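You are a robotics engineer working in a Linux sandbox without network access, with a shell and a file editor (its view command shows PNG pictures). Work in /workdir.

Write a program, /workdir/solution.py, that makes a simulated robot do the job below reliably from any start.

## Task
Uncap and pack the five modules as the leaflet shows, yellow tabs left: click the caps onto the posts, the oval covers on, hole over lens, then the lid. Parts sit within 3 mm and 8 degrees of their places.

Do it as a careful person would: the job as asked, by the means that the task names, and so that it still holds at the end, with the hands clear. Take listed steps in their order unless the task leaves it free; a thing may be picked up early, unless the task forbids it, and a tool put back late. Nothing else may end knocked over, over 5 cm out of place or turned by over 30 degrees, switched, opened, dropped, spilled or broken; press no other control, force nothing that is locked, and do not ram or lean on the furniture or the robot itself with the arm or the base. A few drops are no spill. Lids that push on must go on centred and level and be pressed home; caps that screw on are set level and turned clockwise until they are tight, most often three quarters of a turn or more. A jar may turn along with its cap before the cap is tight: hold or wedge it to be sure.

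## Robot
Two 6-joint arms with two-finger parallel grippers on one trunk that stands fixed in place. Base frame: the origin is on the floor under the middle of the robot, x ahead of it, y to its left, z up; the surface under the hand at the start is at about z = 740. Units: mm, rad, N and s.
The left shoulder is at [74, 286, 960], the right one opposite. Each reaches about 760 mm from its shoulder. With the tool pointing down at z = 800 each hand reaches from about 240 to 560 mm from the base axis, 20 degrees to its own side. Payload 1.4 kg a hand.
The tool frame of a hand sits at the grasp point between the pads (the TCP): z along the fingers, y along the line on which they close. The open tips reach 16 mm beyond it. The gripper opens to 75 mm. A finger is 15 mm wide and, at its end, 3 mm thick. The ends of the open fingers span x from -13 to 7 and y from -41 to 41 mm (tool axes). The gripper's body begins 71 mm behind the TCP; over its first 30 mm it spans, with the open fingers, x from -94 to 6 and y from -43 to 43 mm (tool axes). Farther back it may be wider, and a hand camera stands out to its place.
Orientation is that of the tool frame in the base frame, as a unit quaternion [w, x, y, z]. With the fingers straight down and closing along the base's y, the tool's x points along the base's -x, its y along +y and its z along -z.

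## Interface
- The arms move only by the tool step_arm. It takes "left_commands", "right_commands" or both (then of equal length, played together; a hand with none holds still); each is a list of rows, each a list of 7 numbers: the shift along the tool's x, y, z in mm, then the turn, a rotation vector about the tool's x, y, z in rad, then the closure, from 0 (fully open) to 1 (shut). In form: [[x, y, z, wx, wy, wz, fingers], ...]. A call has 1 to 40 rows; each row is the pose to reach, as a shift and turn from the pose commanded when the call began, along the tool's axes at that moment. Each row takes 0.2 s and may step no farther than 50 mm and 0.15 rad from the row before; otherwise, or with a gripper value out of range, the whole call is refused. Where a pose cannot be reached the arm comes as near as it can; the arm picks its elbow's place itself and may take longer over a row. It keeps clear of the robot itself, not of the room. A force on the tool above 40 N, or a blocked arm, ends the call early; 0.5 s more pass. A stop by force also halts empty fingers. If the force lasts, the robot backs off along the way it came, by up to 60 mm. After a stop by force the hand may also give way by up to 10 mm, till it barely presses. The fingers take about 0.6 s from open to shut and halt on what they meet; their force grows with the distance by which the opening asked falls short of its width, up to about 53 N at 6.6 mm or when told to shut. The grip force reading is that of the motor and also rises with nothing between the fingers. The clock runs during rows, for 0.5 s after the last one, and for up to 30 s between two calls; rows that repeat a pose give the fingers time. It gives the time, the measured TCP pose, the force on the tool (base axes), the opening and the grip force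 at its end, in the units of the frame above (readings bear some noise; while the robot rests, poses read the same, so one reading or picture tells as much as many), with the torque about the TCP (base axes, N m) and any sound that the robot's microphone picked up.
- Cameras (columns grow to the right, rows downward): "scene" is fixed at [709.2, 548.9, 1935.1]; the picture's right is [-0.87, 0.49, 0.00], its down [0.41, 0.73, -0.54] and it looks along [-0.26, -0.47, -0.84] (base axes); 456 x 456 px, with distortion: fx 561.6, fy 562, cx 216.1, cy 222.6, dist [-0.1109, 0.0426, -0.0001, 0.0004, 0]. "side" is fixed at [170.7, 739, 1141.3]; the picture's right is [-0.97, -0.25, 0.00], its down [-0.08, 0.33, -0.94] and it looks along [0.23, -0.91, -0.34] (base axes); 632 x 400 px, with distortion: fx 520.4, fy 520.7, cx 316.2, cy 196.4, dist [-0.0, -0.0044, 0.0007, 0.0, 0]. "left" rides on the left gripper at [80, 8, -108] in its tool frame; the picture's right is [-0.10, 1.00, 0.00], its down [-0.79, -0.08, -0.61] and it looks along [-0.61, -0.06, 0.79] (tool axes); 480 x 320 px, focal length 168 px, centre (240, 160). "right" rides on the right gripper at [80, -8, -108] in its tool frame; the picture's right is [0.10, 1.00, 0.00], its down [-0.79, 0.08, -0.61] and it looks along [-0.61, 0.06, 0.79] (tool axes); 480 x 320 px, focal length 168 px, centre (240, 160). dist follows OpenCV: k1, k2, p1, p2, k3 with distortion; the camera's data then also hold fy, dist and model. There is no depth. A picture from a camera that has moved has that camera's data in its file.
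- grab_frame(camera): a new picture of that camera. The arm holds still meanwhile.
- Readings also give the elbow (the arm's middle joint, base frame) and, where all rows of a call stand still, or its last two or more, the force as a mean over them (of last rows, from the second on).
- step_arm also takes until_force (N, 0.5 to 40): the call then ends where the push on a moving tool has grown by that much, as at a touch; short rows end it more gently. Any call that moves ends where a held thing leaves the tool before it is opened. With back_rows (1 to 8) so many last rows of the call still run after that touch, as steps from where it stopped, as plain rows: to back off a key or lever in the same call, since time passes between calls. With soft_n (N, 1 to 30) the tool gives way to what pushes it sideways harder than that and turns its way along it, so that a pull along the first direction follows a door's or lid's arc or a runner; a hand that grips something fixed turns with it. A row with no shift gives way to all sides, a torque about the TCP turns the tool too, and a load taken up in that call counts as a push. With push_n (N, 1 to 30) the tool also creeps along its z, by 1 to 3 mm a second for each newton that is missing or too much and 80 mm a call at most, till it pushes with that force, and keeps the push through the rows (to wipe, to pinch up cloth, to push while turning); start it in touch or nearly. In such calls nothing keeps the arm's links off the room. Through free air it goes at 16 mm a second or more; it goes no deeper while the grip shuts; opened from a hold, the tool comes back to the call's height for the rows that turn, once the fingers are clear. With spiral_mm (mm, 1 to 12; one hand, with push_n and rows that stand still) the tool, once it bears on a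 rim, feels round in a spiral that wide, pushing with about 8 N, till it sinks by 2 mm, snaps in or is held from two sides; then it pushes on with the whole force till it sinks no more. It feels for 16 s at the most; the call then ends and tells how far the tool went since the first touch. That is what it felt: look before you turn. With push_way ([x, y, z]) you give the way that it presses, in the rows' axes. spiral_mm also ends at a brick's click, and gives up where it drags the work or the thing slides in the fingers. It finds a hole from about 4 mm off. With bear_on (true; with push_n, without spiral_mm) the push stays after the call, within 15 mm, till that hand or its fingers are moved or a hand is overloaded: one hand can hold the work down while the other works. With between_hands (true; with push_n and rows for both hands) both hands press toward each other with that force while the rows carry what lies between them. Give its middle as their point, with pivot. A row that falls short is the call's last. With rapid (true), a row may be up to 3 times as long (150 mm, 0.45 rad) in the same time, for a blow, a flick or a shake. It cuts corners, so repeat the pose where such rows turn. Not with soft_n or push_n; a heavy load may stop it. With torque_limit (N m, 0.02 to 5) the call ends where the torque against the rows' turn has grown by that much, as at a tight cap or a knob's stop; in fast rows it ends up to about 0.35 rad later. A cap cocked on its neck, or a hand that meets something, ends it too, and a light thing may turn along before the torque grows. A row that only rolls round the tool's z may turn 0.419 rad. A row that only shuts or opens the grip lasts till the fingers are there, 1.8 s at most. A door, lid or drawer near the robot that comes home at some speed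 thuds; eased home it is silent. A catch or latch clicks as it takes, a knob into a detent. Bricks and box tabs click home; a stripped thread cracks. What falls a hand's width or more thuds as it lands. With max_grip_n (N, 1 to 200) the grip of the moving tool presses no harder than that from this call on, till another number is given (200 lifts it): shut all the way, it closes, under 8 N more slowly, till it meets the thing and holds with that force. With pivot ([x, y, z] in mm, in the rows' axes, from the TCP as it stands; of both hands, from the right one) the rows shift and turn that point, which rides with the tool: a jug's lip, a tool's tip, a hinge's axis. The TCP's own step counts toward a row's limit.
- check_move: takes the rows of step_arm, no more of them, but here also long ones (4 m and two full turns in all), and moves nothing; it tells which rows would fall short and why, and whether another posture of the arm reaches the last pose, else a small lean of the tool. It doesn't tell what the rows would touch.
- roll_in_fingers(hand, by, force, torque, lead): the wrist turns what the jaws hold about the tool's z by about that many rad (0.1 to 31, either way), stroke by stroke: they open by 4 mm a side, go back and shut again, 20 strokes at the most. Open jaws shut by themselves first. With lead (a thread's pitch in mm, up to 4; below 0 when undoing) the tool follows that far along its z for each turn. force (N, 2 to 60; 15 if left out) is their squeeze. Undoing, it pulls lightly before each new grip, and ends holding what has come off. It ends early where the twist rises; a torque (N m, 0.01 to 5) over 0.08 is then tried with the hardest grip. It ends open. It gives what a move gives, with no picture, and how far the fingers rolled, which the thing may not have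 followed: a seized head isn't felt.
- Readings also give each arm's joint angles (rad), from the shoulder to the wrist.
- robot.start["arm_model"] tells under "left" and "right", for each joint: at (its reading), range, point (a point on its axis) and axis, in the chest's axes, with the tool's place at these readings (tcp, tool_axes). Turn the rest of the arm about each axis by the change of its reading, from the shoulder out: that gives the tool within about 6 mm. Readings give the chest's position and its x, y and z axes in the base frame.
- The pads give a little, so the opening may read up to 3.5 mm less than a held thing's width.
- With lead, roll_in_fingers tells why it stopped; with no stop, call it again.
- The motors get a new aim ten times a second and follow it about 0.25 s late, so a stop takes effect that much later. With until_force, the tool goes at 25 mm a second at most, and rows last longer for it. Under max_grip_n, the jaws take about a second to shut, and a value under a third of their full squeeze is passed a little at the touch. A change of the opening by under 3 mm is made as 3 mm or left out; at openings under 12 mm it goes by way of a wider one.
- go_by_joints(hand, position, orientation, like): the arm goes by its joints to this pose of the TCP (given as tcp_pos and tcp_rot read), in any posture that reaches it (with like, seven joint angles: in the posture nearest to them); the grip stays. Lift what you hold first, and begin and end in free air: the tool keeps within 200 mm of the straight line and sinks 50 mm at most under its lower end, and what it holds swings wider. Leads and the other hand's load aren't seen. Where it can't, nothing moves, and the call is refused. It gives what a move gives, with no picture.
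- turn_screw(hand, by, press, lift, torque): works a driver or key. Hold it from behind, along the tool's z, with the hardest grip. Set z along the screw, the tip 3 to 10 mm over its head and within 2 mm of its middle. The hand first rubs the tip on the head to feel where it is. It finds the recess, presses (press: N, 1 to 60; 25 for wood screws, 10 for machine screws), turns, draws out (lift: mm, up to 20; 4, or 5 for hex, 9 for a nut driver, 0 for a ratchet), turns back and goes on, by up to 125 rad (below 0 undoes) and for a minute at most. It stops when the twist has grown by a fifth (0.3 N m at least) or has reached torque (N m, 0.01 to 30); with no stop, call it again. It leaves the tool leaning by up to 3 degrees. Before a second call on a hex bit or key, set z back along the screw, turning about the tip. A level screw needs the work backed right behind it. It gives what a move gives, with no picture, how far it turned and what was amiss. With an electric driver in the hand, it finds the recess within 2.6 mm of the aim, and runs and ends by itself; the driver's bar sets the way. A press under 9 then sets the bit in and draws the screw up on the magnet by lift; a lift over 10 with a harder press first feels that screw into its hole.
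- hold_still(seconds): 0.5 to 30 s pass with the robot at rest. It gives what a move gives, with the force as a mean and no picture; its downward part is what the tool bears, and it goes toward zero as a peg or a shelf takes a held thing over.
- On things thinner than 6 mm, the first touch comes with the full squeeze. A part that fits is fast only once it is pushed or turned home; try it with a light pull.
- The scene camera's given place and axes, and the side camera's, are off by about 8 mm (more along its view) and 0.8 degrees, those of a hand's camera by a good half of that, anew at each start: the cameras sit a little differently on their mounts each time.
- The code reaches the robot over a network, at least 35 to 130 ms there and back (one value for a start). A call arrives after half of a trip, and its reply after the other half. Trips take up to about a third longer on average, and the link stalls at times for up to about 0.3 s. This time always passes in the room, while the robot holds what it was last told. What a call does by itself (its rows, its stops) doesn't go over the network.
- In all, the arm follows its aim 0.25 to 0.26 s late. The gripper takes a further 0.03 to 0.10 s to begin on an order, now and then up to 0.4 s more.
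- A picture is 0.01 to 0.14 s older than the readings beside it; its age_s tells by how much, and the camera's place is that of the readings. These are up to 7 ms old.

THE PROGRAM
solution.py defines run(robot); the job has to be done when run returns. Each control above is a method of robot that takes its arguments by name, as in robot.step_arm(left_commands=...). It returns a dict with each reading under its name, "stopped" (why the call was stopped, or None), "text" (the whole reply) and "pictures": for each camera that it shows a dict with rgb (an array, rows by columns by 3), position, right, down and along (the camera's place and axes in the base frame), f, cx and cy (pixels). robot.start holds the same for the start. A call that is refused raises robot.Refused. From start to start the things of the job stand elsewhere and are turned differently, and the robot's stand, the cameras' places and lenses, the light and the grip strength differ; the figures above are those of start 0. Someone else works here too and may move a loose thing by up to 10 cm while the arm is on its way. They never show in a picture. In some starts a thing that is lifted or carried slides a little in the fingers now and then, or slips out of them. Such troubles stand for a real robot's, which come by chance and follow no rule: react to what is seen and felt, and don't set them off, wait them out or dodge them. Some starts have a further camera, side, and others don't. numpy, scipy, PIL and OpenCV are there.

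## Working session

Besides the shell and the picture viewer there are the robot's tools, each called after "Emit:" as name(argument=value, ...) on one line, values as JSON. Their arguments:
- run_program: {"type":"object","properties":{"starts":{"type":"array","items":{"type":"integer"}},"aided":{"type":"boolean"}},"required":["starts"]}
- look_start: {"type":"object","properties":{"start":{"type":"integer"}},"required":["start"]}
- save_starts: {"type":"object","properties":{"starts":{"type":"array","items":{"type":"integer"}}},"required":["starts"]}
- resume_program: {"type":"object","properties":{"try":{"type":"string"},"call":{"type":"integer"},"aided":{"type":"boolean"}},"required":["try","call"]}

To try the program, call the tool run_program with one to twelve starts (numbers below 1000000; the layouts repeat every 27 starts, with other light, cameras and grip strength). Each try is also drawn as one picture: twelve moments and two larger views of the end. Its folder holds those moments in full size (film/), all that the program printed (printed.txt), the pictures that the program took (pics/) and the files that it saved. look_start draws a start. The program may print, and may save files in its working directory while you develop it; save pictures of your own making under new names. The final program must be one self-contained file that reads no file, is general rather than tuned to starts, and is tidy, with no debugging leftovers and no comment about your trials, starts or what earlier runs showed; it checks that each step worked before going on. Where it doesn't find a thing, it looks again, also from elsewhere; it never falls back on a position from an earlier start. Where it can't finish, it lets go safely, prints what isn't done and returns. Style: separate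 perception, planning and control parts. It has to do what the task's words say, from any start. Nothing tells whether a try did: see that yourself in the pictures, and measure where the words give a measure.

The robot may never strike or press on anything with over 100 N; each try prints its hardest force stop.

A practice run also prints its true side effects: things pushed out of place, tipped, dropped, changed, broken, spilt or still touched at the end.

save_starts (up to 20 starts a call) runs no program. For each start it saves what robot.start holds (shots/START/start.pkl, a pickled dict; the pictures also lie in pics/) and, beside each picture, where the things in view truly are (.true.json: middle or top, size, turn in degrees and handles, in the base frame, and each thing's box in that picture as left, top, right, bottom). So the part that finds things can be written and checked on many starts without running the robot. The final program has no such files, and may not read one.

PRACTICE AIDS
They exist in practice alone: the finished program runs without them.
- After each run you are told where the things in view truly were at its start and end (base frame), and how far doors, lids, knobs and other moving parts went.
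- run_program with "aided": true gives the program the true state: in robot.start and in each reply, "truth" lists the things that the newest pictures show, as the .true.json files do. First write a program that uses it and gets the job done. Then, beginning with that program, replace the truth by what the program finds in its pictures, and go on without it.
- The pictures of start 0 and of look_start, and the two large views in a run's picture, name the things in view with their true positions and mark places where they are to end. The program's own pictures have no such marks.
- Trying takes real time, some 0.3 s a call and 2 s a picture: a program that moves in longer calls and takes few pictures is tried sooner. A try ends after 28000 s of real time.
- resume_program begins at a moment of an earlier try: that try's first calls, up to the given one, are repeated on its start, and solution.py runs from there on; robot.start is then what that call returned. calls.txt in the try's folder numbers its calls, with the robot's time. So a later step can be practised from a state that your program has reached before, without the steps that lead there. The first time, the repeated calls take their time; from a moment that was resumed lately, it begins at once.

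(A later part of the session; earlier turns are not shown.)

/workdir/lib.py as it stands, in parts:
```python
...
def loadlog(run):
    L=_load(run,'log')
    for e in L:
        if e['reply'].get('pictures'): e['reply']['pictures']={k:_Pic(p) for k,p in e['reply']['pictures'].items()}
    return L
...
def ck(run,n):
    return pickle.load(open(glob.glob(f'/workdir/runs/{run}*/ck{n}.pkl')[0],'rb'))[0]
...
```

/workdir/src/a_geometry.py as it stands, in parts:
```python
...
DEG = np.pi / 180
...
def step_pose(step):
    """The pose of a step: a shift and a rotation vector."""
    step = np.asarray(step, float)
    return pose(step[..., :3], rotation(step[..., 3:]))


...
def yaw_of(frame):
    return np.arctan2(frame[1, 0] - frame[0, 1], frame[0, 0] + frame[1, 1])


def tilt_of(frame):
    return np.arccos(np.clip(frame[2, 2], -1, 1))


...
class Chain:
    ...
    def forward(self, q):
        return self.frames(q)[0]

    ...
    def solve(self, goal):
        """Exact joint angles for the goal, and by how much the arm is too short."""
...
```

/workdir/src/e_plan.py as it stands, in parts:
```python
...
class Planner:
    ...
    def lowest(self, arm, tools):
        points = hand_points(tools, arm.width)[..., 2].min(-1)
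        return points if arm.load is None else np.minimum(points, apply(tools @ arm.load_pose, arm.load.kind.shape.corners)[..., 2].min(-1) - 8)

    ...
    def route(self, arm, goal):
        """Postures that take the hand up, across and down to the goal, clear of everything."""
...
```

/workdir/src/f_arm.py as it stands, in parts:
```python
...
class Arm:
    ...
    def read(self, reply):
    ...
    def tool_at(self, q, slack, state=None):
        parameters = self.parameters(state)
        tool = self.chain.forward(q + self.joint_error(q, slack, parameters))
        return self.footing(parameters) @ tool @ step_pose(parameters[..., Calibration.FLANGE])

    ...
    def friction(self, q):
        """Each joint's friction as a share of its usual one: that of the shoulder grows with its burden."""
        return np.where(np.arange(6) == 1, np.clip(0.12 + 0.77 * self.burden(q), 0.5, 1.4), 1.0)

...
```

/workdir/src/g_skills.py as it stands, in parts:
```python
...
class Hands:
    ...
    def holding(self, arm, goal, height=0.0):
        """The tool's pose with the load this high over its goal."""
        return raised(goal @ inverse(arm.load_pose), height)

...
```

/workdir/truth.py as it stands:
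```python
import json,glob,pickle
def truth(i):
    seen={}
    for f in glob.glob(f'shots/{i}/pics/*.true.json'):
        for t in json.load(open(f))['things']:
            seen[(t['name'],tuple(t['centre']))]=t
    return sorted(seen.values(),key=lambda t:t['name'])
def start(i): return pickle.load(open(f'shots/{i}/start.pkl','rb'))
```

```bash
cd /workdir && sed -n 236,300p runs/052_start557/dev.txt | grep -v "plate \|hovering\|arrived\|settled" | cut -c1-150; echo =======; sed -n 140,200p runs/052_start563/dev.txt | grep -v "plate \|hovering\|arrived\|settled" | cut -c1-150
```

```text
  plan capped module left cost 0.0 final False lean 0 askew -0 open 36.8 None
    296 recognise capped module [351.5 331.5 746.9] yaw -11 err [ 1.5 -2.5 -1.1] yaw -0.0 
  plan capped module left cost 0.0 final False lean 0 askew -0 open 36.8 None
    298 recognise capped module [351.7 331.8 746.7] yaw -18 err [ 1.7 -2.2 -1.3] yaw -0.0 
    300 sight capped module [351.5 332.2 747.6] yaw -18 err [ 1.5 -1.8 -0.4] yaw 0.0 
    302 sight capped module [351.4 332.6 748.1] yaw -18 err [ 1.4 -1.4  0.1] yaw 0.0 
    closed 24.9 expected 24.8
    in hand 1 [ 0.25 -0.14 -0.93] [ 0.07 -0.16  0.  ] askew 0.0
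    307 held capped module [350.1 332.7 770.9] yaw -18 err [ 0.1 -1.3  0.9] yaw -0.0 
  meeting [380.   0. 870.] [-0.17  0.96  0.22]
   # 308 step_arm None ['heard: pop']
    in hand 1 [-0.02 -0.01 -0.02] [-0.   -0.09  0.  ] askew 0.0
    310 held capped module [380.7   0.2 867.7] yaw -20 err [ 62.  149.8 120. ] yaw -0.0 

TROUBLE the right hand does not see the capped module in the other
checkpoint 314 cpu 66
    stands [-0.    0.51 -3.88]
  plan capped module left cost 0.0 final False lean 0 askew -0 open 36.8 None
    328 recognise capped module [310.8 399.  747.3] yaw -0 err [ 1.8 -2.  -0.7] yaw 0.0 
    330 sight capped module [310.6 400.2 748.5] yaw -0 err [ 1.6 -0.8  0.5] yaw 0.0 
    332 sight capped module [310.4 400.3 748.6] yaw -0 err [ 1.5 -0.6  0.6] yaw 0.0 
    closed 23.8 expected 24.8
    in hand 1 [-0.03 -0.04 -0.59] [ 0.17 -0.39 -0.  ] askew -0.0
    336 held capped module [311.3 402.  771.2] yaw -0 err [ 1.2 -1.   1.2] yaw 0.0 
  meeting [380.   0. 870.] [-0.17  0.96  0.22]
    in hand 1 [-0.07 -0.1  -0.02] [-0.01  0.19  0.  ] askew -0.0
    339 held capped module [381.4   0.7 870.6] yaw -20 err [-0.3 -0.7 -0.2] yaw -0.0 
    taker sees [-1.31 -0.9   0.98 -0.04 -0.07 52.22] [0.25 0.13 2.83]
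    taker sees [-1.5  -1.    2.24 -0.07 -0.08 52.23] [0.24 0.11 2.64]
    touch: gap -0.2 holder moved [-0.59  0.06 -0.67] [-1.3 -5.5  1.2] [1.2 3.2 2.2]
    taker sees [-0.59 -0.24  2.48 -0.07 -0.08 51.8 ] [0.19 0.1  0.3 ]
    closed 23.8 expected 24.8
    push 5 [-0.4 -0.2  1.7] [374.95  27.25 874.04] 23.8
   # 356 step_arm None ['heard: pop']
    push 11 [ 1.7 -1.   0.9] [374.17  31.79 875.69] 23.8
    in hand 1 [ 0.14  0.04 -0.33] [ 0.03 -0.58 -0.  ] askew -0.0
    360 held cap [369.2  59.3 882.3] yaw -19 err [ 0.3 -0.4  0.4] yaw -0.0 
  deliver cap 1 cost 0.5 True

TROUBLE the cap has shifted in the fingers
checkpoint 363 cpu 70
    stands [-1.45 -0.23  0.16]
    375 recognise cap [471.1  75.2 740.8] yaw 60 err [-1.9 -2.8  0.2] yaw -0.0 
    closed 24.1 expected 14.2
    closed 13.5 expected 14.1
    stands [-0.91 -0.08  3.68]
    407 recognise module [334.1 300.3 748.1] yaw -60 err [ 0.1 -0.7  0.1] yaw 1.6 front 1.00
=======
    DIP cap [0. 0.] calls 8 [-0.8  1.4 -4.1  1.  -0.3 -0.3] -3.9 
    push 8 [ 1.6 -0.9 11.5] [469.72 120.49 778.38] 24.5
   # 175 step_arm None ['heard: snap']
    push 14 [ 0.8 -0.5 16. ] [469.34 121.14 776.71] 24.2
    in hand 1 [-0.03 -0.   -0.33] [ 0.02 -0.78 -0.  ] askew 0.0
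    177 held cap [468.5 118.9 763.2] yaw 45 err [-1.5 -1.1  1.6] yaw -0.0 
    DOWN cap [-1.3  0.3  1.5 -0.1 -0.1 -0.2] 1.5 1
checkpoint 179 cpu 58
    closed 13.5 expected 14.5
    stands [ 0.16 -0.44  1.34]
    208 recognise module [315.7 -40.6 740.3] yaw -81 err [-0.3 -0.6  0.3] yaw 1.3 front 1.00
checkpoint 208 cpu 60
  plan capped module left cost 0.0 final False lean 0 askew -0 open 36.8 None
    210 recognise capped module [412.2 308.8 748.3] yaw -2 err [-0.8 -3.2  0.3] yaw 0.0 
    212 sight capped module [411.  310.3 749.1] yaw -2 err [-2.  -1.7  1.1] yaw -0.0 
    214 sight capped module [411.  311.1 749.8] yaw -2 err [-2.  -1.   1.8] yaw 0.0 
    closed 23.5 expected 24.8
    in hand 1 [ 0.36 -0.02 -0.44] [ 0.07 -0.41 -0.  ] askew 0.0
    218 held capped module [409.9 310.2 770.5] yaw -2 err [-3.1 -1.8  2.5] yaw -0.0 
  meeting [380.   0. 870.] [-0.17  0.96  0.22]
   # 219 step_arm None ['heard: pop']

TROUBLE the capped module has shifted in the fingers
checkpoint 221 cpu 61
    stands [ 1.17 -1.68 -2.61]
  plan capped module left cost 0.0 final False lean 0 askew -0 open 36.8 None
    234 recognise capped module [447.7 382.4 748.5] yaw -5 err [-1.3 -2.6  0.5] yaw 0.0 
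    236 sight capped module [447.3 383.1 749.6] yaw -5 err [-1.7 -1.9  1.6] yaw -0.0 
    238 sight capped module [446.9 383.9 749.8] yaw -5 err [-2.1 -1.2  1.8] yaw 0.0 
    closed 24.8 expected 24.8
    in hand 1 [-0.21 -0.03 -0.98] [ 0.2  -0.45 -0.  ] askew -0.0
    244 held capped module [446.1 383.8 772.8] yaw -5 err [-2.9 -1.2  2.8] yaw 0.0 
  meeting [340.   0. 870.] [-0.17  0.96  0.22]
    in hand 1 [-0.09 -0.05 -0.05] [-0.   -0.18 -0.  ] askew -0.0
    247 held capped module [344.1   0.4 868.2] yaw -19 err [-0.7 -1.1  1.5] yaw -0.0 
    taker sees [ -0.95   0.4    0.49  -0.02  -0.08 151.17] [0.18 0.2  2.83]
    taker sees [ -1.6    0.56   0.87  -0.03  -0.12 151.67] [0.18 0.19 2.62]
    touch: gap -0.3 holder moved [-0.88  0.26 -0.16] [-0.5 -6.  -1.7] [ 2.4  1.9 -2.3]
    taker sees [  0.19   0.72   1.22  -0.02  -0.12 151.9 ] [0.17 0.1  0.3 ]
    closed 24.0 expected 24.8
    push 5 [ 2.5 -0.4 -2.6] [338.9   27.62 875.37] 24.8
    push 11 [ 3.  -2.3 -2.8] [336.67  30.   875.41] 24.8
   # 263 step_arm None ['heard: pop']
    push 16 [ 2.4 -2.5 -2.1] [333.72  35.99 875.48] 24.8
    in hand 1 [ 0.25  0.06 -0.62] [ 0.   -1.56  0.  ] askew -0.0
    267 held cap [325.9  64.8 881.7] yaw -17 err [-1.1 -1.   1.8] yaw 0.0 
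  deliver cap 3 cost 0.3 True
    in hand 1 [ 0.05  0.05 -0.17] [-0.02 -0.48  0.  ] askew -0.0
```

```bash
cd /workdir && cat > u4.py <<'E'
import glob,re
rows=[]
for d in sorted(glob.glob('runs/0[45]*_start*')):
    try: L=open(d+'/dev.txt').read().split('\n')
    except: continue
    k=0
    for i,l in enumerate(L):
        if 'plan capped module' in l and not any('plan ' in m for m in L[i+1:i+4]):
            blk=[]
            for m in L[i+1:i+60]:
                if 'plan ' in m or 'deliver' in m or 'TROUBLE' in m: break
                blk.append(m)
            phase='sq'; pop=None; w=None; ez=None; st=None; ih=None
            for m in blk:
                if 'pop' in m and pop is None: pop=phase
                if 'sight capped' in m and 'err' in m: ez=[float(x) for x in re.search(r'err \[(.*?)\]',m)[1].split()]
                if 'settled' in m: st=[float(x) for x in re.search(r'\[(.*?)\]',m)[1].split()]
                if 'closed' in m and w is None: w=float(m.split()[1]); phase='lift'
                elif 'closed' in m: phase='pull'
                if 'meeting' in m: phase='travel'
                if 'taker sees' in m and phase=='travel': phase='join'
                if 'in hand' in m and ih is None: ih=[float(x) for x in re.search(r'\[(.*?)\]',m)[1].split()]
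            if w: rows.append((d[5:],pop,w,l.split('lean')[1].split()[0],ez,st,ih))
import collections,numpy as np
print(collections.Counter(r[1] for r in rows))
for r in rows:
    if r[1]!='pull': print(*r)
ok=[r for r in rows if r[1]=='pull' and r[4]]
print(np.histogram([r[2] for r in ok],bins=np.arange(22.5,25.6,.25)))
print(np.percentile([r[4][2]+r[5][2] for r in ok],[5,25,50,75,95]), np.percentile([r[6][2] for r in ok if r[6]],[5,25,50,75,95]))
E
python u4.py
```

```text
Counter({'pull': 187, 'sq': 9, 'join': 7, 'travel': 2, None: 1})
041_start3 join 24.8 0 [-2.1, -2.7, 7.7] [-0.2, 0.04, -1.58] [0.74, -0.05, -0.55]
041_start4 join 24.7 8 [1.2, -1.2, 0.3] [-0.25, -0.07, -0.05] [-0.04, -0.03, -0.4]
043_start0 join 24.6 0 [-3.8, 0.3, 3.4] [-0.28, 0.01, -0.95] [0.38, 0.09, 0.12]
043_start8 join 24.5 0 [4.3, -0.4, 1.3] [-0.68, -0.29, -0.53] [1.23, 0.01, -0.69]
044_start16 sq 24.9 0 [-0.5, -1.0, 4.1] [0.48, 0.38, -1.37] [0.16, 0.03, -1.25]
044_start20 join 24.8 0 [0.4, -0.4, 0.9] [0.31, 0.12, -0.86] [-2.4, 0.34, -3.96]
045_start11 sq 24.4 0 [1.3, -0.4, -0.2] [0.03, -0.29, -0.64] [-0.81, 0.08, -1.53]
045_start12 sq 23.5 0 [0.9, -2.5, 0.1] [0.47, -0.59, -1.04] [-0.08, 0.06, -0.57]
045_start14 join 24.8 0 [-1.2, -1.8, -1.4] [0.25, 0.06, 0.36] [-0.81, 0.05, -0.73]
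045_start14 sq 24.3 0 [0.2, -1.3, 0.1] [-0.3, 0.42, 0.19] [0.26, -0.0, -0.83]
045_start2 sq 24.5 0 [0.4, -0.2, -0.9] [0.71, -0.06, -0.02] [-0.71, -0.11, -2.15]
045_start8 join 25.0 0 [-2.3, -1.2, 1.3] [-0.65, -0.0, 0.24] [0.03, 0.07, 0.32]
049_start544 sq 24.8 0 [0.0, -0.6, -0.4] [0.84, -0.05, -0.81] [0.78, -0.01, -0.94]
049_start545 sq 24.8 0 [-0.7, -1.6, 3.1] [-0.27, -0.51, -0.97] [0.69, 0.18, -2.18]
049_start549 sq 23.9 0 [3.7, -0.1, -0.5] [-0.67, -0.57, -0.52] [-0.2, -0.02, -0.95]
049_start549 None 24.2 0 [0.9, -2.3, 0.3] [0.63, -0.13, -0.42] [0.22, -0.07, -0.29]
052_start557 sq 24.0 0 [0.5, -1.6, -0.4] [-0.85, -0.15, -0.05] [0.65, -0.07, -1.11]
052_start557 travel 24.9 0 [1.4, -1.4, 0.1] [-0.34, -0.03, -0.52] [0.25, -0.14, -0.93]
052_start563 travel 23.5 0 [-2.0, -1.0, 1.8] [0.31, -0.4, -0.93] [0.36, -0.02, -0.44]
(array([ 0,  1, 19,  8, 10,  9, 20, 14, 44, 46, 16,  0]), array([22.5 , 22.75, 23.  , 23.25, 23.5 , 23.75, 24.  , 24.25, 24.5 ,
       24.75, 25.  , 25.25, 25.5 ]))
[-1.052  0.695  1.84   3.44   5.572] [-1.147 -0.705 -0.43  -0.18   0.194]
```

```bash
cd /workdir && n=$(grep -n "^ *13[01][0-9] \|# 13[01][0-9] " runs/052_start560/dev.txt | head -1 | cut -d: -f1); sed -n "$((n-22)),\$p" runs/052_start560/dev.txt | grep -v "plate \|hovering\|arrived\|settled\|in hand" | cut -c1-150 | head -60
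```

```text
    1275 held cover [397.1  -6.1 776.1] yaw -95 err [ 0.9 -0.2  0.2] yaw 1.2 front 5.13
checkpoint 1281 cpu 159
    1283 held cover [392.5  -2.2 767. ] yaw -95 err [ 0.4 -0.4  0. ] yaw 1.0 front 5.13
    DIP cover [0. 0.] calls 38 [ -1.6  -2.1  -4.2 -10.1   0.9   0. ] -2.0 true [ 1  0 10] yaw -96 -96 tilt 9 2 mod [392  -2 762]
    push 8 [ 3.3 -3.4  4.8] [388.42  -2.68 784.73] 16.7
    push 14 [ 4.  -2.5 11. ] [387.54  -1.93 783.61] 16.7
    push 19 [ 1.8 -1.4 13.5] [386.51  -1.33 783.12] 16.7
   # 1288 step_arm None ['heard: snap']
    push 23 [ 2.2 -0.1 16.3] [384.82  -0.3  781.7 ] 16.7
    1290 held cover [393.5  -3.  762.4] yaw -90 err [ 0.5 -1.   0.5] yaw 1.1 front 5.13
    DOWN cover [-0.5 -1.2 -0.6  0.6 -0.2  0.1] -0.5 1
    1296 held cover [395.   -3.7 765.4] yaw -91 err [ 0.9 -0.7  0.5] yaw 1.2 front 5.13
    centred [ 0.2  0.3  2.4  1.  -0.2 -0.8]
checkpoint 1298 cpu 160
checkpoint 1298 cpu 160
  plan lid right cost 0.1 final True lean 8 askew -0 open 60.8 [394.7   30.03 755.49]
    1302 recognise lid [ 264.8 -223.5  739.8] yaw 99  
    1304 sight lid [ 265.5 -224.   741.1] yaw 99  
    1306 sight lid [ 265.6 -224.2  741.7] yaw 99  
    closed 48.9 expected 50.7
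    1312 held lid [ 264.5 -225.3  764.8] yaw 98  
  deliver lid 0 cost 0.0 True
    gauge 1.0 0.253 0.198 0.59
    gauged [ 0.81 -0.16  1.22  0.47  0.25  0.02]
    hovers [-0.34  0.12  8.45  0.2   0.16  0.03]
checkpoint 1322 cpu 164
    1326 inspect False 755.5 lid [394.7  30.  755.5] yaw 90  
    1328 inspect True 760.7 lid [395.5  28.7 760. ] yaw 89  
checkpoint 1328 cpu 165
    push 6 [-2.7  0.2 11.9] [390.81  29.29 796.71] 0.0
    push 10 [-2.5 -2.2 16.1] [390.71  29.32 795.91] 0.0
    push 15 [-1.7 -0.2 22.5] [390.49  29.64 794.99] 0.0
    push 19 [-2.8 -0.8 25.4] [388.96  30.85 793.35] 0.0
checkpoint 1340 cpu 166
    push 3 [-0.2 -2.1 13.4] [393.82  31.35 796.76] 0.0
    push 6 [-1.3 -0.5 13.6] [393.7   31.44 796.49] 0.0
    push 3 [-3.2 -1.  14. ] [393.7   32.38 796.25] 0.0
    push 6 [-1.7 -5.5 15.1] [393.56  34.73 796.28] 0.0
    push 7 [-1.6 -1.7 15.2] [394.07  32.48 795.93] 0.0
    push 14 [-2.4  5.9 14.9] [393.27  28.81 795.88] 0.0
    push 4 [-2.7  1.2 13.6] [393.31  28.75 795.89] 0.0
    push 8 [-2.4  0.5 12.3] [392.97  30.13 796.02] 0.0
    push 4 [-1.1 -1.  16.2] [392.77  30.33 795.83] 0.0
    push 7 [-0.5 -1.3 19.8] [392.39  31.13 795.09] 0.0
    push 10 [-1.8 -0.4 23.2] [392.    31.52 794.36] 0.0
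    push 13 [-0.3 -1.5 24.5] [390.85  32.66 793.38] 0.0
checkpoint 1357 cpu 166
    push 3 [-2.3  1.5  9.6] [392.39  30.56 796.5 ] 0.0
    push 6 [-2.   0.3 13.9] [392.17  30.79 796.1 ] 0.0
    push 3 [-0.9  1.4 14. ] [392.17  29.44 796.06] 0.0
    push 6 [-3.5  5.5 12.7] [391.86  27.4  796.18] 0.0
    push 7 [-3.3  0.7 11.5] [391.63  27.85 794.82] 0.0
    push 14 [-0.4 -7.7 13.6] [391.36  32.9  793.84] 0.0
    push 4 [-1.  -4.8 12.3] [392.09  32.09 794.29] 0.0
    push 8 [-0.6 -0.6 14.6] [392.04  29.95 792.36] 0.0
    push 4 [-1.1 -0.6 16. ] [391.94  30.05 791.9 ] 0.0
    push 7 [-1.6 -1.4 18.3] [391.79  30.2  791.35] 0.0
    push 10 [-1.2 -0.5 21.5] [391.65  30.24 791.01] 0.0
    push 13 [-0.4 -0.2 24. ] [390.31  31.51 789.55] 0.0
   # 1374 step_arm None ['heard: snap']
```

```bash
cd /workdir && cat > u5.py <<'E'
from lib import *
L=loadlog('052_start560'); last={}
for e in L:
    for t in e['reply'].get('truth',[]):
        if t['name'].startswith(('sample','oval')) and abs(t['centre'][1]-98)<9 and abs(t['centre'][0]-396)<14:
            v=(tuple(t['centre']),t['tilt'])
            if last.get(t['name'])!=v: print(e['n'],t['name'],*v,end='; '); last[t['name']]=v
E
python u5.py; echo; grep -n "DIP cover\|DOWN cover\|centred\|checkpoint\|plan cover" runs/052_start560/dev.txt | tail -42 | cut -c1-150 | head -26
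```

```text
558 sample module (394.0, 101.0, 787.0) 0; 560 sample module (397.0, 97.0, 775.0) 0; 562 sample module (396.0, 97.0, 775.0) 0; 565 sample module (392.0, 99.0, 766.0) 1; 567 sample module (394.0, 98.0, 761.0) 0; 598 sample module (393.0, 98.0, 761.0) 0; 931 oval face cover (393.0, 98.0, 789.0) 10; 933 oval face cover (394.0, 97.0, 779.0) 10; 935 oval face cover (399.0, 95.0, 782.0) 9; 937 oval face cover (400.0, 94.0, 785.0) 9; 938 oval face cover (391.0, 99.0, 779.0) 10; 939 oval face cover (392.0, 99.0, 779.0) 10; 940 oval face cover (399.0, 95.0, 783.0) 9; 943 oval face cover (395.0, 97.0, 781.0) 10; 944 oval face cover (401.0, 95.0, 784.0) 9; 945 oval face cover (396.0, 97.0, 781.0) 10; 948 sample module (393.0, 99.0, 761.0) 1; 948 oval face cover (393.0, 99.0, 770.0) 11; 949 sample module (393.0, 99.0, 761.0) 2; 949 oval face cover (394.0, 99.0, 770.0) 11; 950 sample module (394.0, 97.0, 761.0) 0; 950 oval face cover (395.0, 97.0, 769.0) 2; 951 sample module (394.0, 97.0, 761.0) 1; 951 oval face cover (395.0, 97.0, 768.0) 2; 952 sample module (394.0, 97.0, 760.0) 0; 952 oval face cover (394.0, 97.0, 768.0) 2; 953 sample module (394.0, 97.0, 760.0) 1; 953 oval face cover (394.0, 98.0, 767.0) 2; 954 sample module (394.0, 98.0, 761.0) 1; 954 oval face cover (395.0, 98.0, 767.0) 2; 955 sample module (394.0, 97.0, 761.0) 1; 956 sample module (395.0, 97.0, 761.0) 0; 956 oval face cover (395.0, 97.0, 768.0) 0; 1035 sample module (394.0, 97.0, 761.0) 0; 1035 oval face cover (394.0, 97.0, 768.0) 0; 1162 oval face cover (394.0, 97.0, 767.0) 0; 1165 oval face cover (394.0, 97.0, 768.0) 0; 1315 sample module (395.0, 97.0, 762.0) 4; 1315 oval face cover (395.0, 97.0, 768.0) 4; 1317 sample module (398.0, 100.0, 767.0) 58; 1317 oval face cover (404.0, 100.0, 770.0) 58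; 1319 sample module (398.0, 99.0, 767.0) 57; 1319 oval face cover (403.0, 98.0, 771.0) 57; 1321 sample module (398.0, 99.0, 767.0) 58; 1321 oval face cover (403.0, 98.0, 771.0) 58; 1334 oval face cover (404.0, 99.0, 771.0) 58; 1343 sample module (398.0, 99.0, 767.0) 59; 1343 oval face cover (404.0, 99.0, 770.0) 59; 1344 sample module (398.0, 99.0, 767.0) 60; 1344 oval face cover (403.0, 98.0, 770.0) 60; 1346 oval face cover (403.0, 99.0, 770.0) 60; 1349 sample module (397.0, 98.0, 767.0) 60; 1349 oval face cover (403.0, 98.0, 770.0) 60; 1351 sample module (397.0, 99.0, 767.0) 60; 1353 sample module (398.0, 99.0, 767.0) 60; 1355 sample module (398.0, 99.0, 767.0) 61; 1356 sample module (397.0, 99.0, 767.0) 61; 1356 oval face cover (403.0, 99.0, 770.0) 61; 1364 oval face cover (403.0, 98.0, 770.0) 61; 1365 sample module (397.0, 98.0, 766.0) 60; 1365 oval face cover (402.0, 97.0, 770.0) 60; 1366 sample module (397.0, 98.0, 766.0) 61; 1366 oval face cover (402.0, 98.0, 769.0) 60; 1367 sample module (396.0, 99.0, 766.0) 62; 1367 oval face cover (402.0, 98.0, 769.0) 62; 1368 sample module (392.0, 99.0, 764.0) 90; 1368 oval face cover (399.0, 99.0, 764.0) 90; 1369 sample module (394.0, 99.0, 764.0) 90; 1369 oval face cover (400.0, 99.0, 764.0) 90; 
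721:checkpoint 889 cpu 130
722:checkpoint 889 cpu 130
723:  plan cover right cost 2.5 final False lean 30 askew 15 open 31.2 [315.   0. 740.]
738:checkpoint 910 cpu 133
739:  plan cover left cost 0.3 final True lean 8 askew 0 open 29.1 [394.71  97.23 762.99]
773:checkpoint 947 cpu 137
777:    DIP cover [0. 0.] calls 18 [-1.3 -1.2 -6.  -9.9  0.7 -0.5] -3.8 true [1 0 9] yaw -84 -84 tilt 11 2 mod [393  99 761]
785:    DOWN cover [ 0.4  0.9 -1.2  1.1 -0.3 -0.3] -0.9 1
786:checkpoint 957 cpu 137
787:checkpoint 957 cpu 137
788:  plan cover right cost 3.1 final False lean 8 askew 0 open 29.1 [315.   0. 740.]
802:checkpoint 986 cpu 140
803:  plan cover left cost 0.4 final True lean 15 askew 0 open 29.1 [394.7   30.03 762.99]
840:checkpoint 1034 cpu 144
844:    DIP cover [0. 0.] calls 29 [  0.6   1.3   0.  -10.    1.    0.2] 2.2 true [ 1 -1 16] yaw -90 -89 tilt 10 2 mod [393  31 761]
857:checkpoint 1045 cpu 145
861:    DIP cover [0. 0.] calls 10 [ 0.4  0.3  0.1 -9.7  0.4 -0. ] 2.2 true [ 0 -1 16] yaw -90 -89 tilt 10 2 mod [395  31 761]
883:    DIP cover [ 1.6 -1.6] calls 25 [ 1.2  1.   0.3 -9.5  0.5 -0. ] 2.3 true [ 0 -2 16] yaw -91 -89 tilt 10 3 mod [394  31 761]
895:    DIP cover [-1.6 -1.6] calls 5 [ 0.1 -0.3  0.1 -9.9  0.4  0. ] 2.3 true [-2 -1 16] yaw -92 -89 tilt 10 2 mod [394  31 761]
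908:    DIP cover [0.  1.6] calls 14 [  0.1   0.4   0.  -10.6   1.    0.1] 2.3 true [ 1 -2 16] yaw -92 -89 tilt 11 0 mod [393  32 761]
933:    DIP cover [1.6 1.6] calls 39 [ -1.1  -1.8  -2.7 -10.9   0.8   0.2] -0.3 true [ 0  1 12] yaw -91 -89 tilt 11 5 mod [392  31 762]
951:    DIP cover [-1.6  1.6] calls 18 [ -0.6  -0.9  -4.4 -10.1   0.7  -0.2] -2.2 true [ 0  0 11] yaw -92 -90 tilt 10 1 mod [393  32 762]
960:    DOWN cover [-0.6  0.5 -1.9  0.8  0.   0.1] -1.8 1
961:checkpoint 1168 cpu 150
962:checkpoint 1168 cpu 150
963:  plan cover right cost 6.0 final False lean 45 askew -90 open 37.1 [275. -60. 740.]
```

```bash
cd /workdir && cat > u5.py <<'E'
from lib import *
L=loadlog('052_start560')
job,_=ck('052_start560',1322) if 0 else (None,None)
for e in L:
    if 1311<=e['n']<=1319:
        a=e['arms']['right']; r=e['args'].get('right_commands')
        print(e['n'],e['name'],len(r) if r else '',a['tool'][:3,3],'tilt %.0f'%(180-tilt_of(a['tool'])/DEG),'yaw %.0f'%(yaw_of(a['tool'])/DEG), (a['aim']-a['q'])*1e3)
E
python u5.py; sed -n '/^class Mark/,/^class /p' src/b_shapes.py | head -20
```

```text
1311 step_arm 6 [ 267.14 -241.72  784.85] tilt 7 yaw 104 [  -4.13   69.12   37.51 -139.09  -11.01   11.24]
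1312 grab_frame  [ 267.14 -241.72  784.85] tilt 7 yaw 104 [ -4.13 -18.23 -11.36   7.19 -11.01   8.76]
1313 step_arm 17 [ 464.71 -294.47  787.98] tilt 8 yaw 111 [ 283.48 -593.09  943.9  -399.39   -2.95  123.65]
1314 grab_frame  [ 464.68 -294.47  788.07] tilt 8 yaw 111 [ -4.27  16.17   7.35 -15.73 -11.37 -12.47]
1315 step_arm 15 [387.47  11.1  791.93] tilt 7 yaw 111 [-720.62 -155.62  352.21  -99.43  -40.61 -678.41]
1316 grab_frame  [387.44  11.06 792.03] tilt 7 yaw 111 [ -2.66  24.69   2.05 -22.43  16.57  18.56]
1317 step_arm 8 [393.7   15.08 782.19] tilt 8 yaw 95 [ 9.26 -7.   21.62  7.98 12.59 12.61]
1318 grab_frame  [393.89  14.95 782.18] tilt 8 yaw 95 [ -7.5   32.8   -3.33 -29.38  16.38  12.29]
1319 step_arm 2 [393.73  11.88 783.52] tilt 8 yaw 91 [ -7.71  49.98 -29.96 -14.58  11.48   2.25]
class Mark(Rim):
    """A flat outline, which shows only on the side that it faces."""

    def __init__(self, line, height, channel, polarity, facing=1):
        super().__init__(line, height, height, channel, polarity)
        self.facing = facing

    def outline(self, eye):
        points, tangents = super().outline(eye)
        keep = self.facing * (eye[2] - self.high) > 0.25 * np.linalg.norm(points - eye, axis=1)
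        return points[keep], self.facing * tangents[keep]


class Solid(Part):
```

```bash
cd /workdir && sed -n 88,92p lib.py; cat > u5.py <<'E'
from lib import *
L={e['n']:e for e in loadlog('052_start560')}
job,v=pickle.load(open('runs/052_start560/ck1322.pkl','rb'))
a=job.right; a.q=L[1314]['arms']['right']['q']; a.aim_q=L[1314]['arms']['right']['aim']
goal=job.holding(a,v['goal'],28.5); print(goal[:3,3],yaw_of(goal)/DEG)
P=job.planner.route(a,goal)
for q in P: T=a.tool_at(q,0.); print(q,T[:3,3],'%.0f'%(yaw_of(T)/DEG), '%.0f'%job.planner.lowest(a,T))
for n in (1315,1316,1317): print(L[n]['arms']['right']['q'],L[n]['arms']['right']['aim'],L[n]['reply']['text'][-200:].split('\n')[-1][:100], L[n]['reply']['right_tcp_pos'],L[n]['reply']['right_joint angles'])
E
python u5.py
```

```text
    mont(ims,cols,'v/a.png',['%d %.2f %d'%(f['n'],f['share'],f['matched']) for f in F])
def ck(run,n):
    return pickle.load(open(glob.glob(f'/workdir/runs/{run}*/ck{n}.pkl')[0],'rb'))[0]
def dbg(*a): print(*a)
def show(*a): pass
[394.71  12.37 802.62] 89.07720793436371
[ 0.06  0.73  1.52  0.95  1.41 -1.52] [ 464.93 -294.99  807.48] 107 790
[ 0.14  0.75  1.48  0.95  1.41 -1.43] [ 469.44 -257.65  807.78] 105 790
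[ 0.23  0.78  1.44  0.96  1.42 -1.35] [ 470.37 -219.24  807.98] 103 791
[ 0.32  0.8   1.39  0.96  1.42 -1.26] [ 467.55 -180.11  808.06] 101 791
[ 0.41  0.82  1.35  0.97  1.43 -1.18] [ 460.88 -140.65  808.04] 98 791
[ 0.5   0.85  1.31  0.97  1.43 -1.1 ] [ 450.28 -101.25  807.91] 95 791
[ 0.59  0.87  1.26  0.98  1.44 -1.01] [435.72 -62.33 807.67] 92 791
[ 0.67  0.89  1.22  0.99  1.44 -0.93] [417.21 -24.3  807.33] 90 791
[ 0.76  0.92  1.17  0.99  1.44 -0.84] [394.82  12.44 806.9 ] 89 790
[ 0.76  0.92  1.18  0.98  1.44 -0.84] [394.82  12.44 802.72] 89 786
[ 0.77  0.94  1.2   0.97  1.44 -0.85] [ 0.05  0.78  1.55  0.87  1.4  -1.53] chest axes: [[1.0, 0.0, 0.0], [0.0, 1.0, 0.0], [0.0, 0.0, 1.0]] [390.3, 6.0, 791.0] [0.771, 0.937, 0.0, 1.201, 0.972, 1.436, -0.852]Traceback (most recent call last):
  File "/workdir/u5.py", line 8, in <module>
    for n in (1315,1316,1317): print(L[n]['arms']['right']['q'],L[n]['arms']['right']['aim'],L[n]['reply']['text'][-200:].split('\n')[-1][:100], L[n]['reply']['right_tcp_pos'],L[n]['reply']['right_joint angles'])
                                                                                                                                                 ~~~~~~~~~~~~~^^^^^^^^^^^^^^^^^
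KeyError: 'right_tcp_pos'
```

```bash
cd /workdir && cat > u5.py <<'E'
from lib import *
L={e['n']:e for e in loadlog('052_start560')}
for n in (1298,1322):
    job,v=pickle.load(open(f'runs/052_start560/ck{n}.pkl','rb')); a=job.right; print(a.lag[1]*1e3,a.lag[-1]*1e3,a.friction(a.q))
e=L[1315]; base=a.chain.forward(e['arms']['right']['aim'])
for r in e['args']['right_commands'][-7:]: print(a.chain.solve(base@step_pose(np.array(r[:6])))[0].round(3).tolist())
print(e['arms']['right']['q'].round(3).tolist())
E
python u5.py; grep -A8 "gauged" runs/052_start560/dev.txt
```

```text
[ 7.   33.07 13.44 22.   15.04 12.46] [ 6.42 28.29 15.85 22.   16.01 18.54] [1.   0.97 1.   1.   1.   1.  ]
[ 7.   33.2  11.36 22.   15.65 10.69] [ 7.21 26.7  17.16 22.   16.01 18.59] [1.  1.3 1.  1.  1.  1. ]
[0.594, 0.91, 1.251, 0.997, 1.449, -0.998]
[0.682, 0.933, 1.208, 1.002, 1.453, -0.914]
[0.77, 0.957, 1.166, 1.007, 1.457, -0.83]
[0.768, 0.962, 1.203, 0.949, 1.453, -0.833]
[0.768, 0.962, 1.203, 0.949, 1.453, -0.833]
[0.768, 0.962, 1.203, 0.949, 1.453, -0.833]
[0.768, 0.962, 1.203, 0.949, 1.453, -0.833]
[0.771, 0.938, 1.201, 0.972, 1.436, -0.852]
    gauged [ 0.81 -0.16  1.22  0.47  0.25  0.02]
    plate 197 0.92 [-1.95  1.32  0.15]
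    plate 169 0.93 [ 1.28 -1.    0.07]
    plate 175 0.96 [ 0.25 -0.1   0.04]
    hovers [-0.34  0.12  8.45  0.2   0.16  0.03]
checkpoint 1322 cpu 164
    plate 219 0.86 [-0.01 -0.01 -0.15]
    1326 inspect False 755.5 lid [394.7  30.  755.5] yaw 90  
    plate 246 0.90 [0.12 0.19 0.12]
```

```bash
cd /workdir && cat > u6.py <<'E'
from lib import *
for run in ['052_start%d'%s for s in (555,558,559,560,561,562)]+['049_start544','049_start550']:
    cks=sorted(int(p.split('ck')[-1][:-4]) for p in glob.glob(f'runs/{run}/ck*.pkl'))
    lags=[]
    for n in cks[::2]:
        job=pickle.load(open(f'runs/{run}/ck{n}.pkl','rb'))[0]; lags.append([np.r_[a.lag[1],a.lag[-1]] for a in job.arms])
    lags=np.array(lags)*1e3
    for k in (0,1): print(run[9:],'LR'[k],np.median(lags[:,k],0).round().astype(int),'max',lags[:,k].max(0).round().astype(int))
E
python u6.py
```

```text
555 L [10 24 15 29 17 11  7 30 17 20 18 17] max [10 24 15 29 17 14  8 32 18 22 18 18]
555 R [10 21 13 23 17 14  7 31 18 22 18 15] max [10 23 16 23 19 15  7 39 20 22 19 16]
558 L [10 18 14 25 18 14  6 33 14 25 18 14] max [10 24 15 25 18 14  8 34 20 25 18 14]
558 R [ 7 23 15 24 17 14  8 32 18 25 17 14] max [ 8 32 17 24 18 15  9 33 25 25 18 14]
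559 L [ 9 23 13 22 20 14  8 30 20 25 19 15] max [ 9 24 18 22 20 14  8 32 20 25 19 17]
559 R [ 8 28 13 21 17 11  8 31 19 22 17 14] max [10 31 18 22 17 14  9 33 21 22 17 16]
560 L [ 9 23 12 21 16 14  7 30 19 19 18 17] max [10 29 17 22 17 15  9 38 25 22 18 18]
560 R [ 7 21 11 22 15 13  7 28 19 22 16 16] max [ 7 33 13 22 17 14  7 29 20 22 17 20]
561 L [ 9 24 12 22 17 14  7 28 18 21 15 18] max [ 9 25 13 22 17 14  7 28 18 22 17 18]
561 R [ 8 25 16 22 17 14  7 33 17 22 19 14] max [ 8 30 19 22 18 15  9 36 22 22 20 18]
562 L [ 8 23 15 25 17 13  9 33 14 29 18 15] max [10 27 17 25 17 14  9 37 20 29 19 16]
562 R [ 6 21 14 22 18 14  7 31 18 23 18 16] max [ 7 23 16 22 18 14  8 36 18 23 18 17]
544 L [ 7 21 15 21 17 14  7 27 18 20 20 13] max [ 7 23 15 22 17 14  7 28 18 22 20 16]
544 R [ 8 23 12 22 17 13  8 33 18 27 17 15] max [ 9 23 15 22 17 15 10 36 20 28 19 16]
550 L [ 8 22 17 22 23 15  7 31 13 29 19 14] max [ 8 23 17 22 23 15  7 31 18 29 19 15]
550 R [ 6 22 13 21 14 14  8 32 16 24 17 18] max [ 8 29 17 22 18 15  9 34 26 24 18 19]
```

```bash
cd /workdir && sed -n 8,122p src/b_shapes.py; sed -n '/^def tool_axes/,/^def /p;/^def yaw_of/,/^def /p' src/a_geometry.py
```

```text
DARK, BRIGHT, EITHER = 1, -1, 0                   # how the inside of an outline compares with the outside


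def rounded_box(half_x, half_y, radius, spacing, centre=(0.0, 0.0)):
    """Points and outward normals, anticlockwise round a box with round corners."""
    points, normals = [], []
    for k in range(4):
        turn = rotation([0, 0, k * np.pi / 2])[:2, :2]
        a, b = ((half_x, half_y), (half_y, half_x))[k % 2]
        count = int(round(2 * (b - radius) / spacing))
        for y in (b - radius) * ((2 * np.arange(count) + 1) / max(count, 1) - 1):
            points.append(turn @ [a, y])
            normals.append(turn[:, 0])
        count = int(round(radius * np.pi / 2 / spacing))
        for angle in (np.arange(count) + 0.5) / max(count, 1) * np.pi / 2:
            normal = np.array([np.cos(angle), np.sin(angle)])
            points.append(turn @ ([a - radius, b - radius] + radius * normal))
            normals.append(turn @ normal)
    return np.array(points) + centre, np.array(normals)


def circle(radius, spacing, centre=(0.0, 0.0)):
    return rounded_box(radius, radius, radius, spacing, centre)


def polygon(corners, spacing):
    points, normals = [], []
    for a, b in zip(np.array(corners), np.roll(corners, -1, axis=0)):
        length = np.linalg.norm(b - a)
        count = max(1, int(round(length / spacing)))
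        points += [a + (b - a) * (k + 0.5) / count for k in range(count)]
        normals += [np.array([b[1] - a[1], a[0] - b[0]]) / length] * count
    return np.array(points), np.array(normals)


def short_sides(half_x, half_y):
    """Points and outward normals on the two short sides of a long box."""
    ys = span(half_y, 2)
    return grid([-half_x, half_x], ys), grid([-1, 1], 0 * ys)


def stack(line, rings):
    """The points of a closed line at several heights; rings are pairs of inset and height."""
    xy, normals = line
    return np.array([np.column_stack([xy - inset * normals, np.full(len(xy), height)]) for inset, height in rings])


def box_corners(low, high):
    return np.array(list(itertools.product(*zip(low, high))), float)


class Part:
    """Anything that shows edges: edges(eye) gives their points, tangents, channels and polarities."""

    channel, polarity = VALUE, DARK

    def edges(self, eye):
        points, tangents = self.outline(eye)
        return points, tangents, np.full(len(points), self.channel), np.full(len(points), self.polarity)


class Rim(Part):
    """The outline of a low prism, seen from above; with far_side, only that of its top."""

    def __init__(self, line, low, high, channel, polarity, far_side=False):
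        (self.xy, self.normal), self.low, self.high = line, low, high
        self.channel, self.polarity, self.far_side = channel, polarity, far_side
        self.corners = stack(line, [(0, low), (0, high)]).reshape(-1, 3)

    def outline(self, eye):
        far = ((self.xy - eye[:2]) * self.normal).sum(1) > 0
        points = np.column_stack([self.xy, np.where(far, self.high, self.low)])
        keep = far | (not self.far_side)
        return points[keep], np.cross(UP, np.column_stack([self.normal, 0 * far]))[keep]


class Mark(Rim):
    """A flat outline, which shows only on the side that it faces."""

    def __init__(self, line, height, channel, polarity, facing=1):
        super().__init__(line, height, height, channel, polarity)
        self.facing = facing

    def outline(self, eye):
        points, tangents = super().outline(eye)
        keep = self.facing * (eye[2] - self.high) > 0.25 * np.linalg.norm(points - eye, axis=1)
        return points[keep], self.facing * tangents[keep]


class Solid(Part):
    """A convex body; its outline is the hull of its corners as seen from the eye."""

    def __init__(self, corners, count=44, channel=VALUE, polarity=DARK):
        self.corners, self.count = np.reshape(corners, (-1, 3)), count
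        self.channel, self.polarity = channel, polarity

    def flatten(self, eye, points):
        ahead = self.corners.mean(0) - eye
        right = np.cross(ahead, [0.31, 0.53, 0.79])
        axes = np.array([right, np.cross(right, ahead), ahead])
        local = (points - eye) @ (axes / np.linalg.norm(axes, axis=1, keepdims=True)).T
        return (np.linalg.norm(ahead) * local[:, :2] / np.maximum(local[:, 2:], 5.0)).astype(np.float32)

    def outline(self, eye):
        flat = self.flatten(eye, self.corners)
        order = cv2.convexHull(flat, returnPoints=False)[:, 0]
        order = np.r_[order, order[0]]
        way = np.r_[0, np.cumsum(np.linalg.norm(np.diff(flat[order], axis=0), axis=1))]
        places = np.interp((np.arange(self.count) + 0.5) / self.count * way[-1], way, np.arange(len(way)))
        a, b = self.corners[order[places.astype(int)]], self.corners[order[places.astype(int) + 1]]
        return a + (b - a) * (places % 1)[:, None], (b - a) / np.linalg.norm(b - a, axis=1, keepdims=True)

    def overlaps(self, eye, points, margin=0.8):
        hull = cv2.convexHull(self.flatten(eye, self.corners))
        return np.array([cv2.pointPolygonTest(hull, (float(x), float(y)), True) > -margin
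def yaw_of(frame):
    return np.arctan2(frame[1, 0] - frame[0, 1], frame[0, 0] + frame[1, 1])


def tilt_of(frame):
def tool_axes(yaw=0.0, lean=0.0):
    """Fingers down, turned by yaw, and leaning so that the tips point away from the camera."""
    return rotation([0.0, 0.0, yaw]) @ rotation([0.0, -lean, 0.0]) @ FINGERS_DOWN


class Chain:
    """The kinematics of one arm; all methods take one posture or an array of them."""

    JOINTS = [0, 1, 3, 4, 5, 6]
    SHOULDER = (20.0, 40.9)                     # from the foot: outward and up
    UPPER, FORE, KNUCKLE = 264.0, 252.26, 73.9  # lengths of the links
    STRAIGHT = 0.2401                           # the reading of a straight elbow
    WRIST = (-44.05, 0.0, -166.4)               # where the last two axes cross, in the tool frame

    def __init__(self, start, side):
        model = start["arm_model"][side]
        chest = pose(start["chest position"], nearest_rotation(np.transpose(start["chest axes"])))
        self.home = np.array(model["at"])[self.JOINTS]
        self.low, self.high = np.array(model["range"])[self.JOINTS].T
        self.low[2] = self.STRAIGHT + 0.15
        self.points = apply(chest, np.array(model["point"])[self.JOINTS])
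        axes = np.array(model["axis"])[self.JOINTS] @ chest[:3, :3].T
        self.axes = axes / np.linalg.norm(axes, axis=1, keepdims=True)
        self.tool = chest @ pose(model["tcp"], nearest_rotation(np.transpose(model["tool_axes"])))
        self.base = self.points[0]
        self.mirror = 1 if side == "left" else -1

    def frames(self, q):
        """The tool's pose, and the joints' points and axes."""
        turns = rotation((np.asarray(q, float) - self.home)[..., None] * self.axes)
        links = pose(self.points - (turns @ self.points[..., None])[..., 0], turns)
        moved, points, axes = links[..., 0, :, :], [], []
        for j in range(6):
            if j:
                moved = moved @ links[..., j, :, :]
            points.append(moved[..., :3, :3] @ self.points[j] + moved[..., :3, 3])
            axes.append(moved[..., :3, :3] @ self.axes[j])
        return moved @ self.tool, np.stack(points, -2), np.stack(axes, -2)

    def forward(self, q):
        return self.frames(q)[0]

    def jacobian(self, q):
        tool, points, axes = self.frames(q)
        sweep = np.cross(axes, tool[..., None, :3, 3] - points)
        return tool, np.swapaxes(np.concatenate([sweep, axes], -1), -1, -2)

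    def posture(self, goal):
        """Joint angles for the goal in closed form, and by how much the arm is too short."""
        wrist = apply(goal, [self.WRIST])[..., 0, :] - self.base
        azimuth = np.arctan2(wrist[..., 1], wrist[..., 0])
        axes = rotation(-azimuth[..., None] * UP) @ goal[..., :3, :3]
        pitch = np.arctan2(axes[..., 0, 2], axes[..., 2, 2]) % (2 * np.pi)
        sway = np.arcsin(np.clip(axes[..., 1, 2], -1, 1))
        out = np.hypot(wrist[..., 0], wrist[..., 1]) - self.SHOULDER[0] - self.KNUCKLE * np.sin(pitch)
        up = wrist[..., 2] - self.SHOULDER[1] - self.KNUCKLE * np.cos(pitch)
        stretch = np.hypot(out, up)
        bend = np.arccos(np.clip((stretch ** 2 - self.UPPER ** 2 - self.FORE ** 2) / (2 * self.UPPER * self.FORE), -1, 1))
        lift = np.arctan2(out, up) - np.arctan2(self.FORE * np.sin(bend), self.UPPER + self.FORE * np.cos(bend))
        elbow = bend + self.STRAIGHT
        unrolled = rotation((pitch - np.pi)[..., None] * [0, 1, 0]) @ rotation(sway[..., None] * [1, 0, 0]) @ FINGERS_DOWN
        rolled = np.swapaxes(unrolled, -1, -2) @ axes
        roll = np.arctan2(-rolled[..., 1, 0], rolled[..., 0, 0])
        q = np.stack([-self.mirror * azimuth, lift, elbow, pitch - lift - elbow,
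                      np.pi / 2 + self.mirror * sway, self.mirror * roll], -1)
        return q, np.maximum(stretch - self.UPPER - self.FORE, 0)

    def solve(self, goal):
        """Exact joint angles for the goal, and by how much the arm is too short."""
        q, short = self.posture(goal)
        scale = np.array([1, 1, 1, 200, 200, 200.0])
        for _ in range(2):
            tool, jacobian = self.jacobian(q)
            turn = rotation_vector(goal[..., :3, :3] @ np.swapaxes(tool[..., :3, :3], -1, -2))
            error = np.concatenate([goal[..., :3, 3] - tool[..., :3, 3], turn], -1) * scale
            weighted = np.swapaxes(jacobian * scale[:, None], -1, -2)
            normal = weighted @ np.swapaxes(weighted, -1, -2) + 25.0 * np.eye(6)
            q = q + np.linalg.solve(normal, weighted @ error[..., None])[..., 0] * (short == 0)[..., None]
        return q, short

    def margin(self, q):
        """How far the posture is from the joints' stops and from a straight elbow."""
        return np.minimum(q - self.low, self.high - q).min(-1)
```

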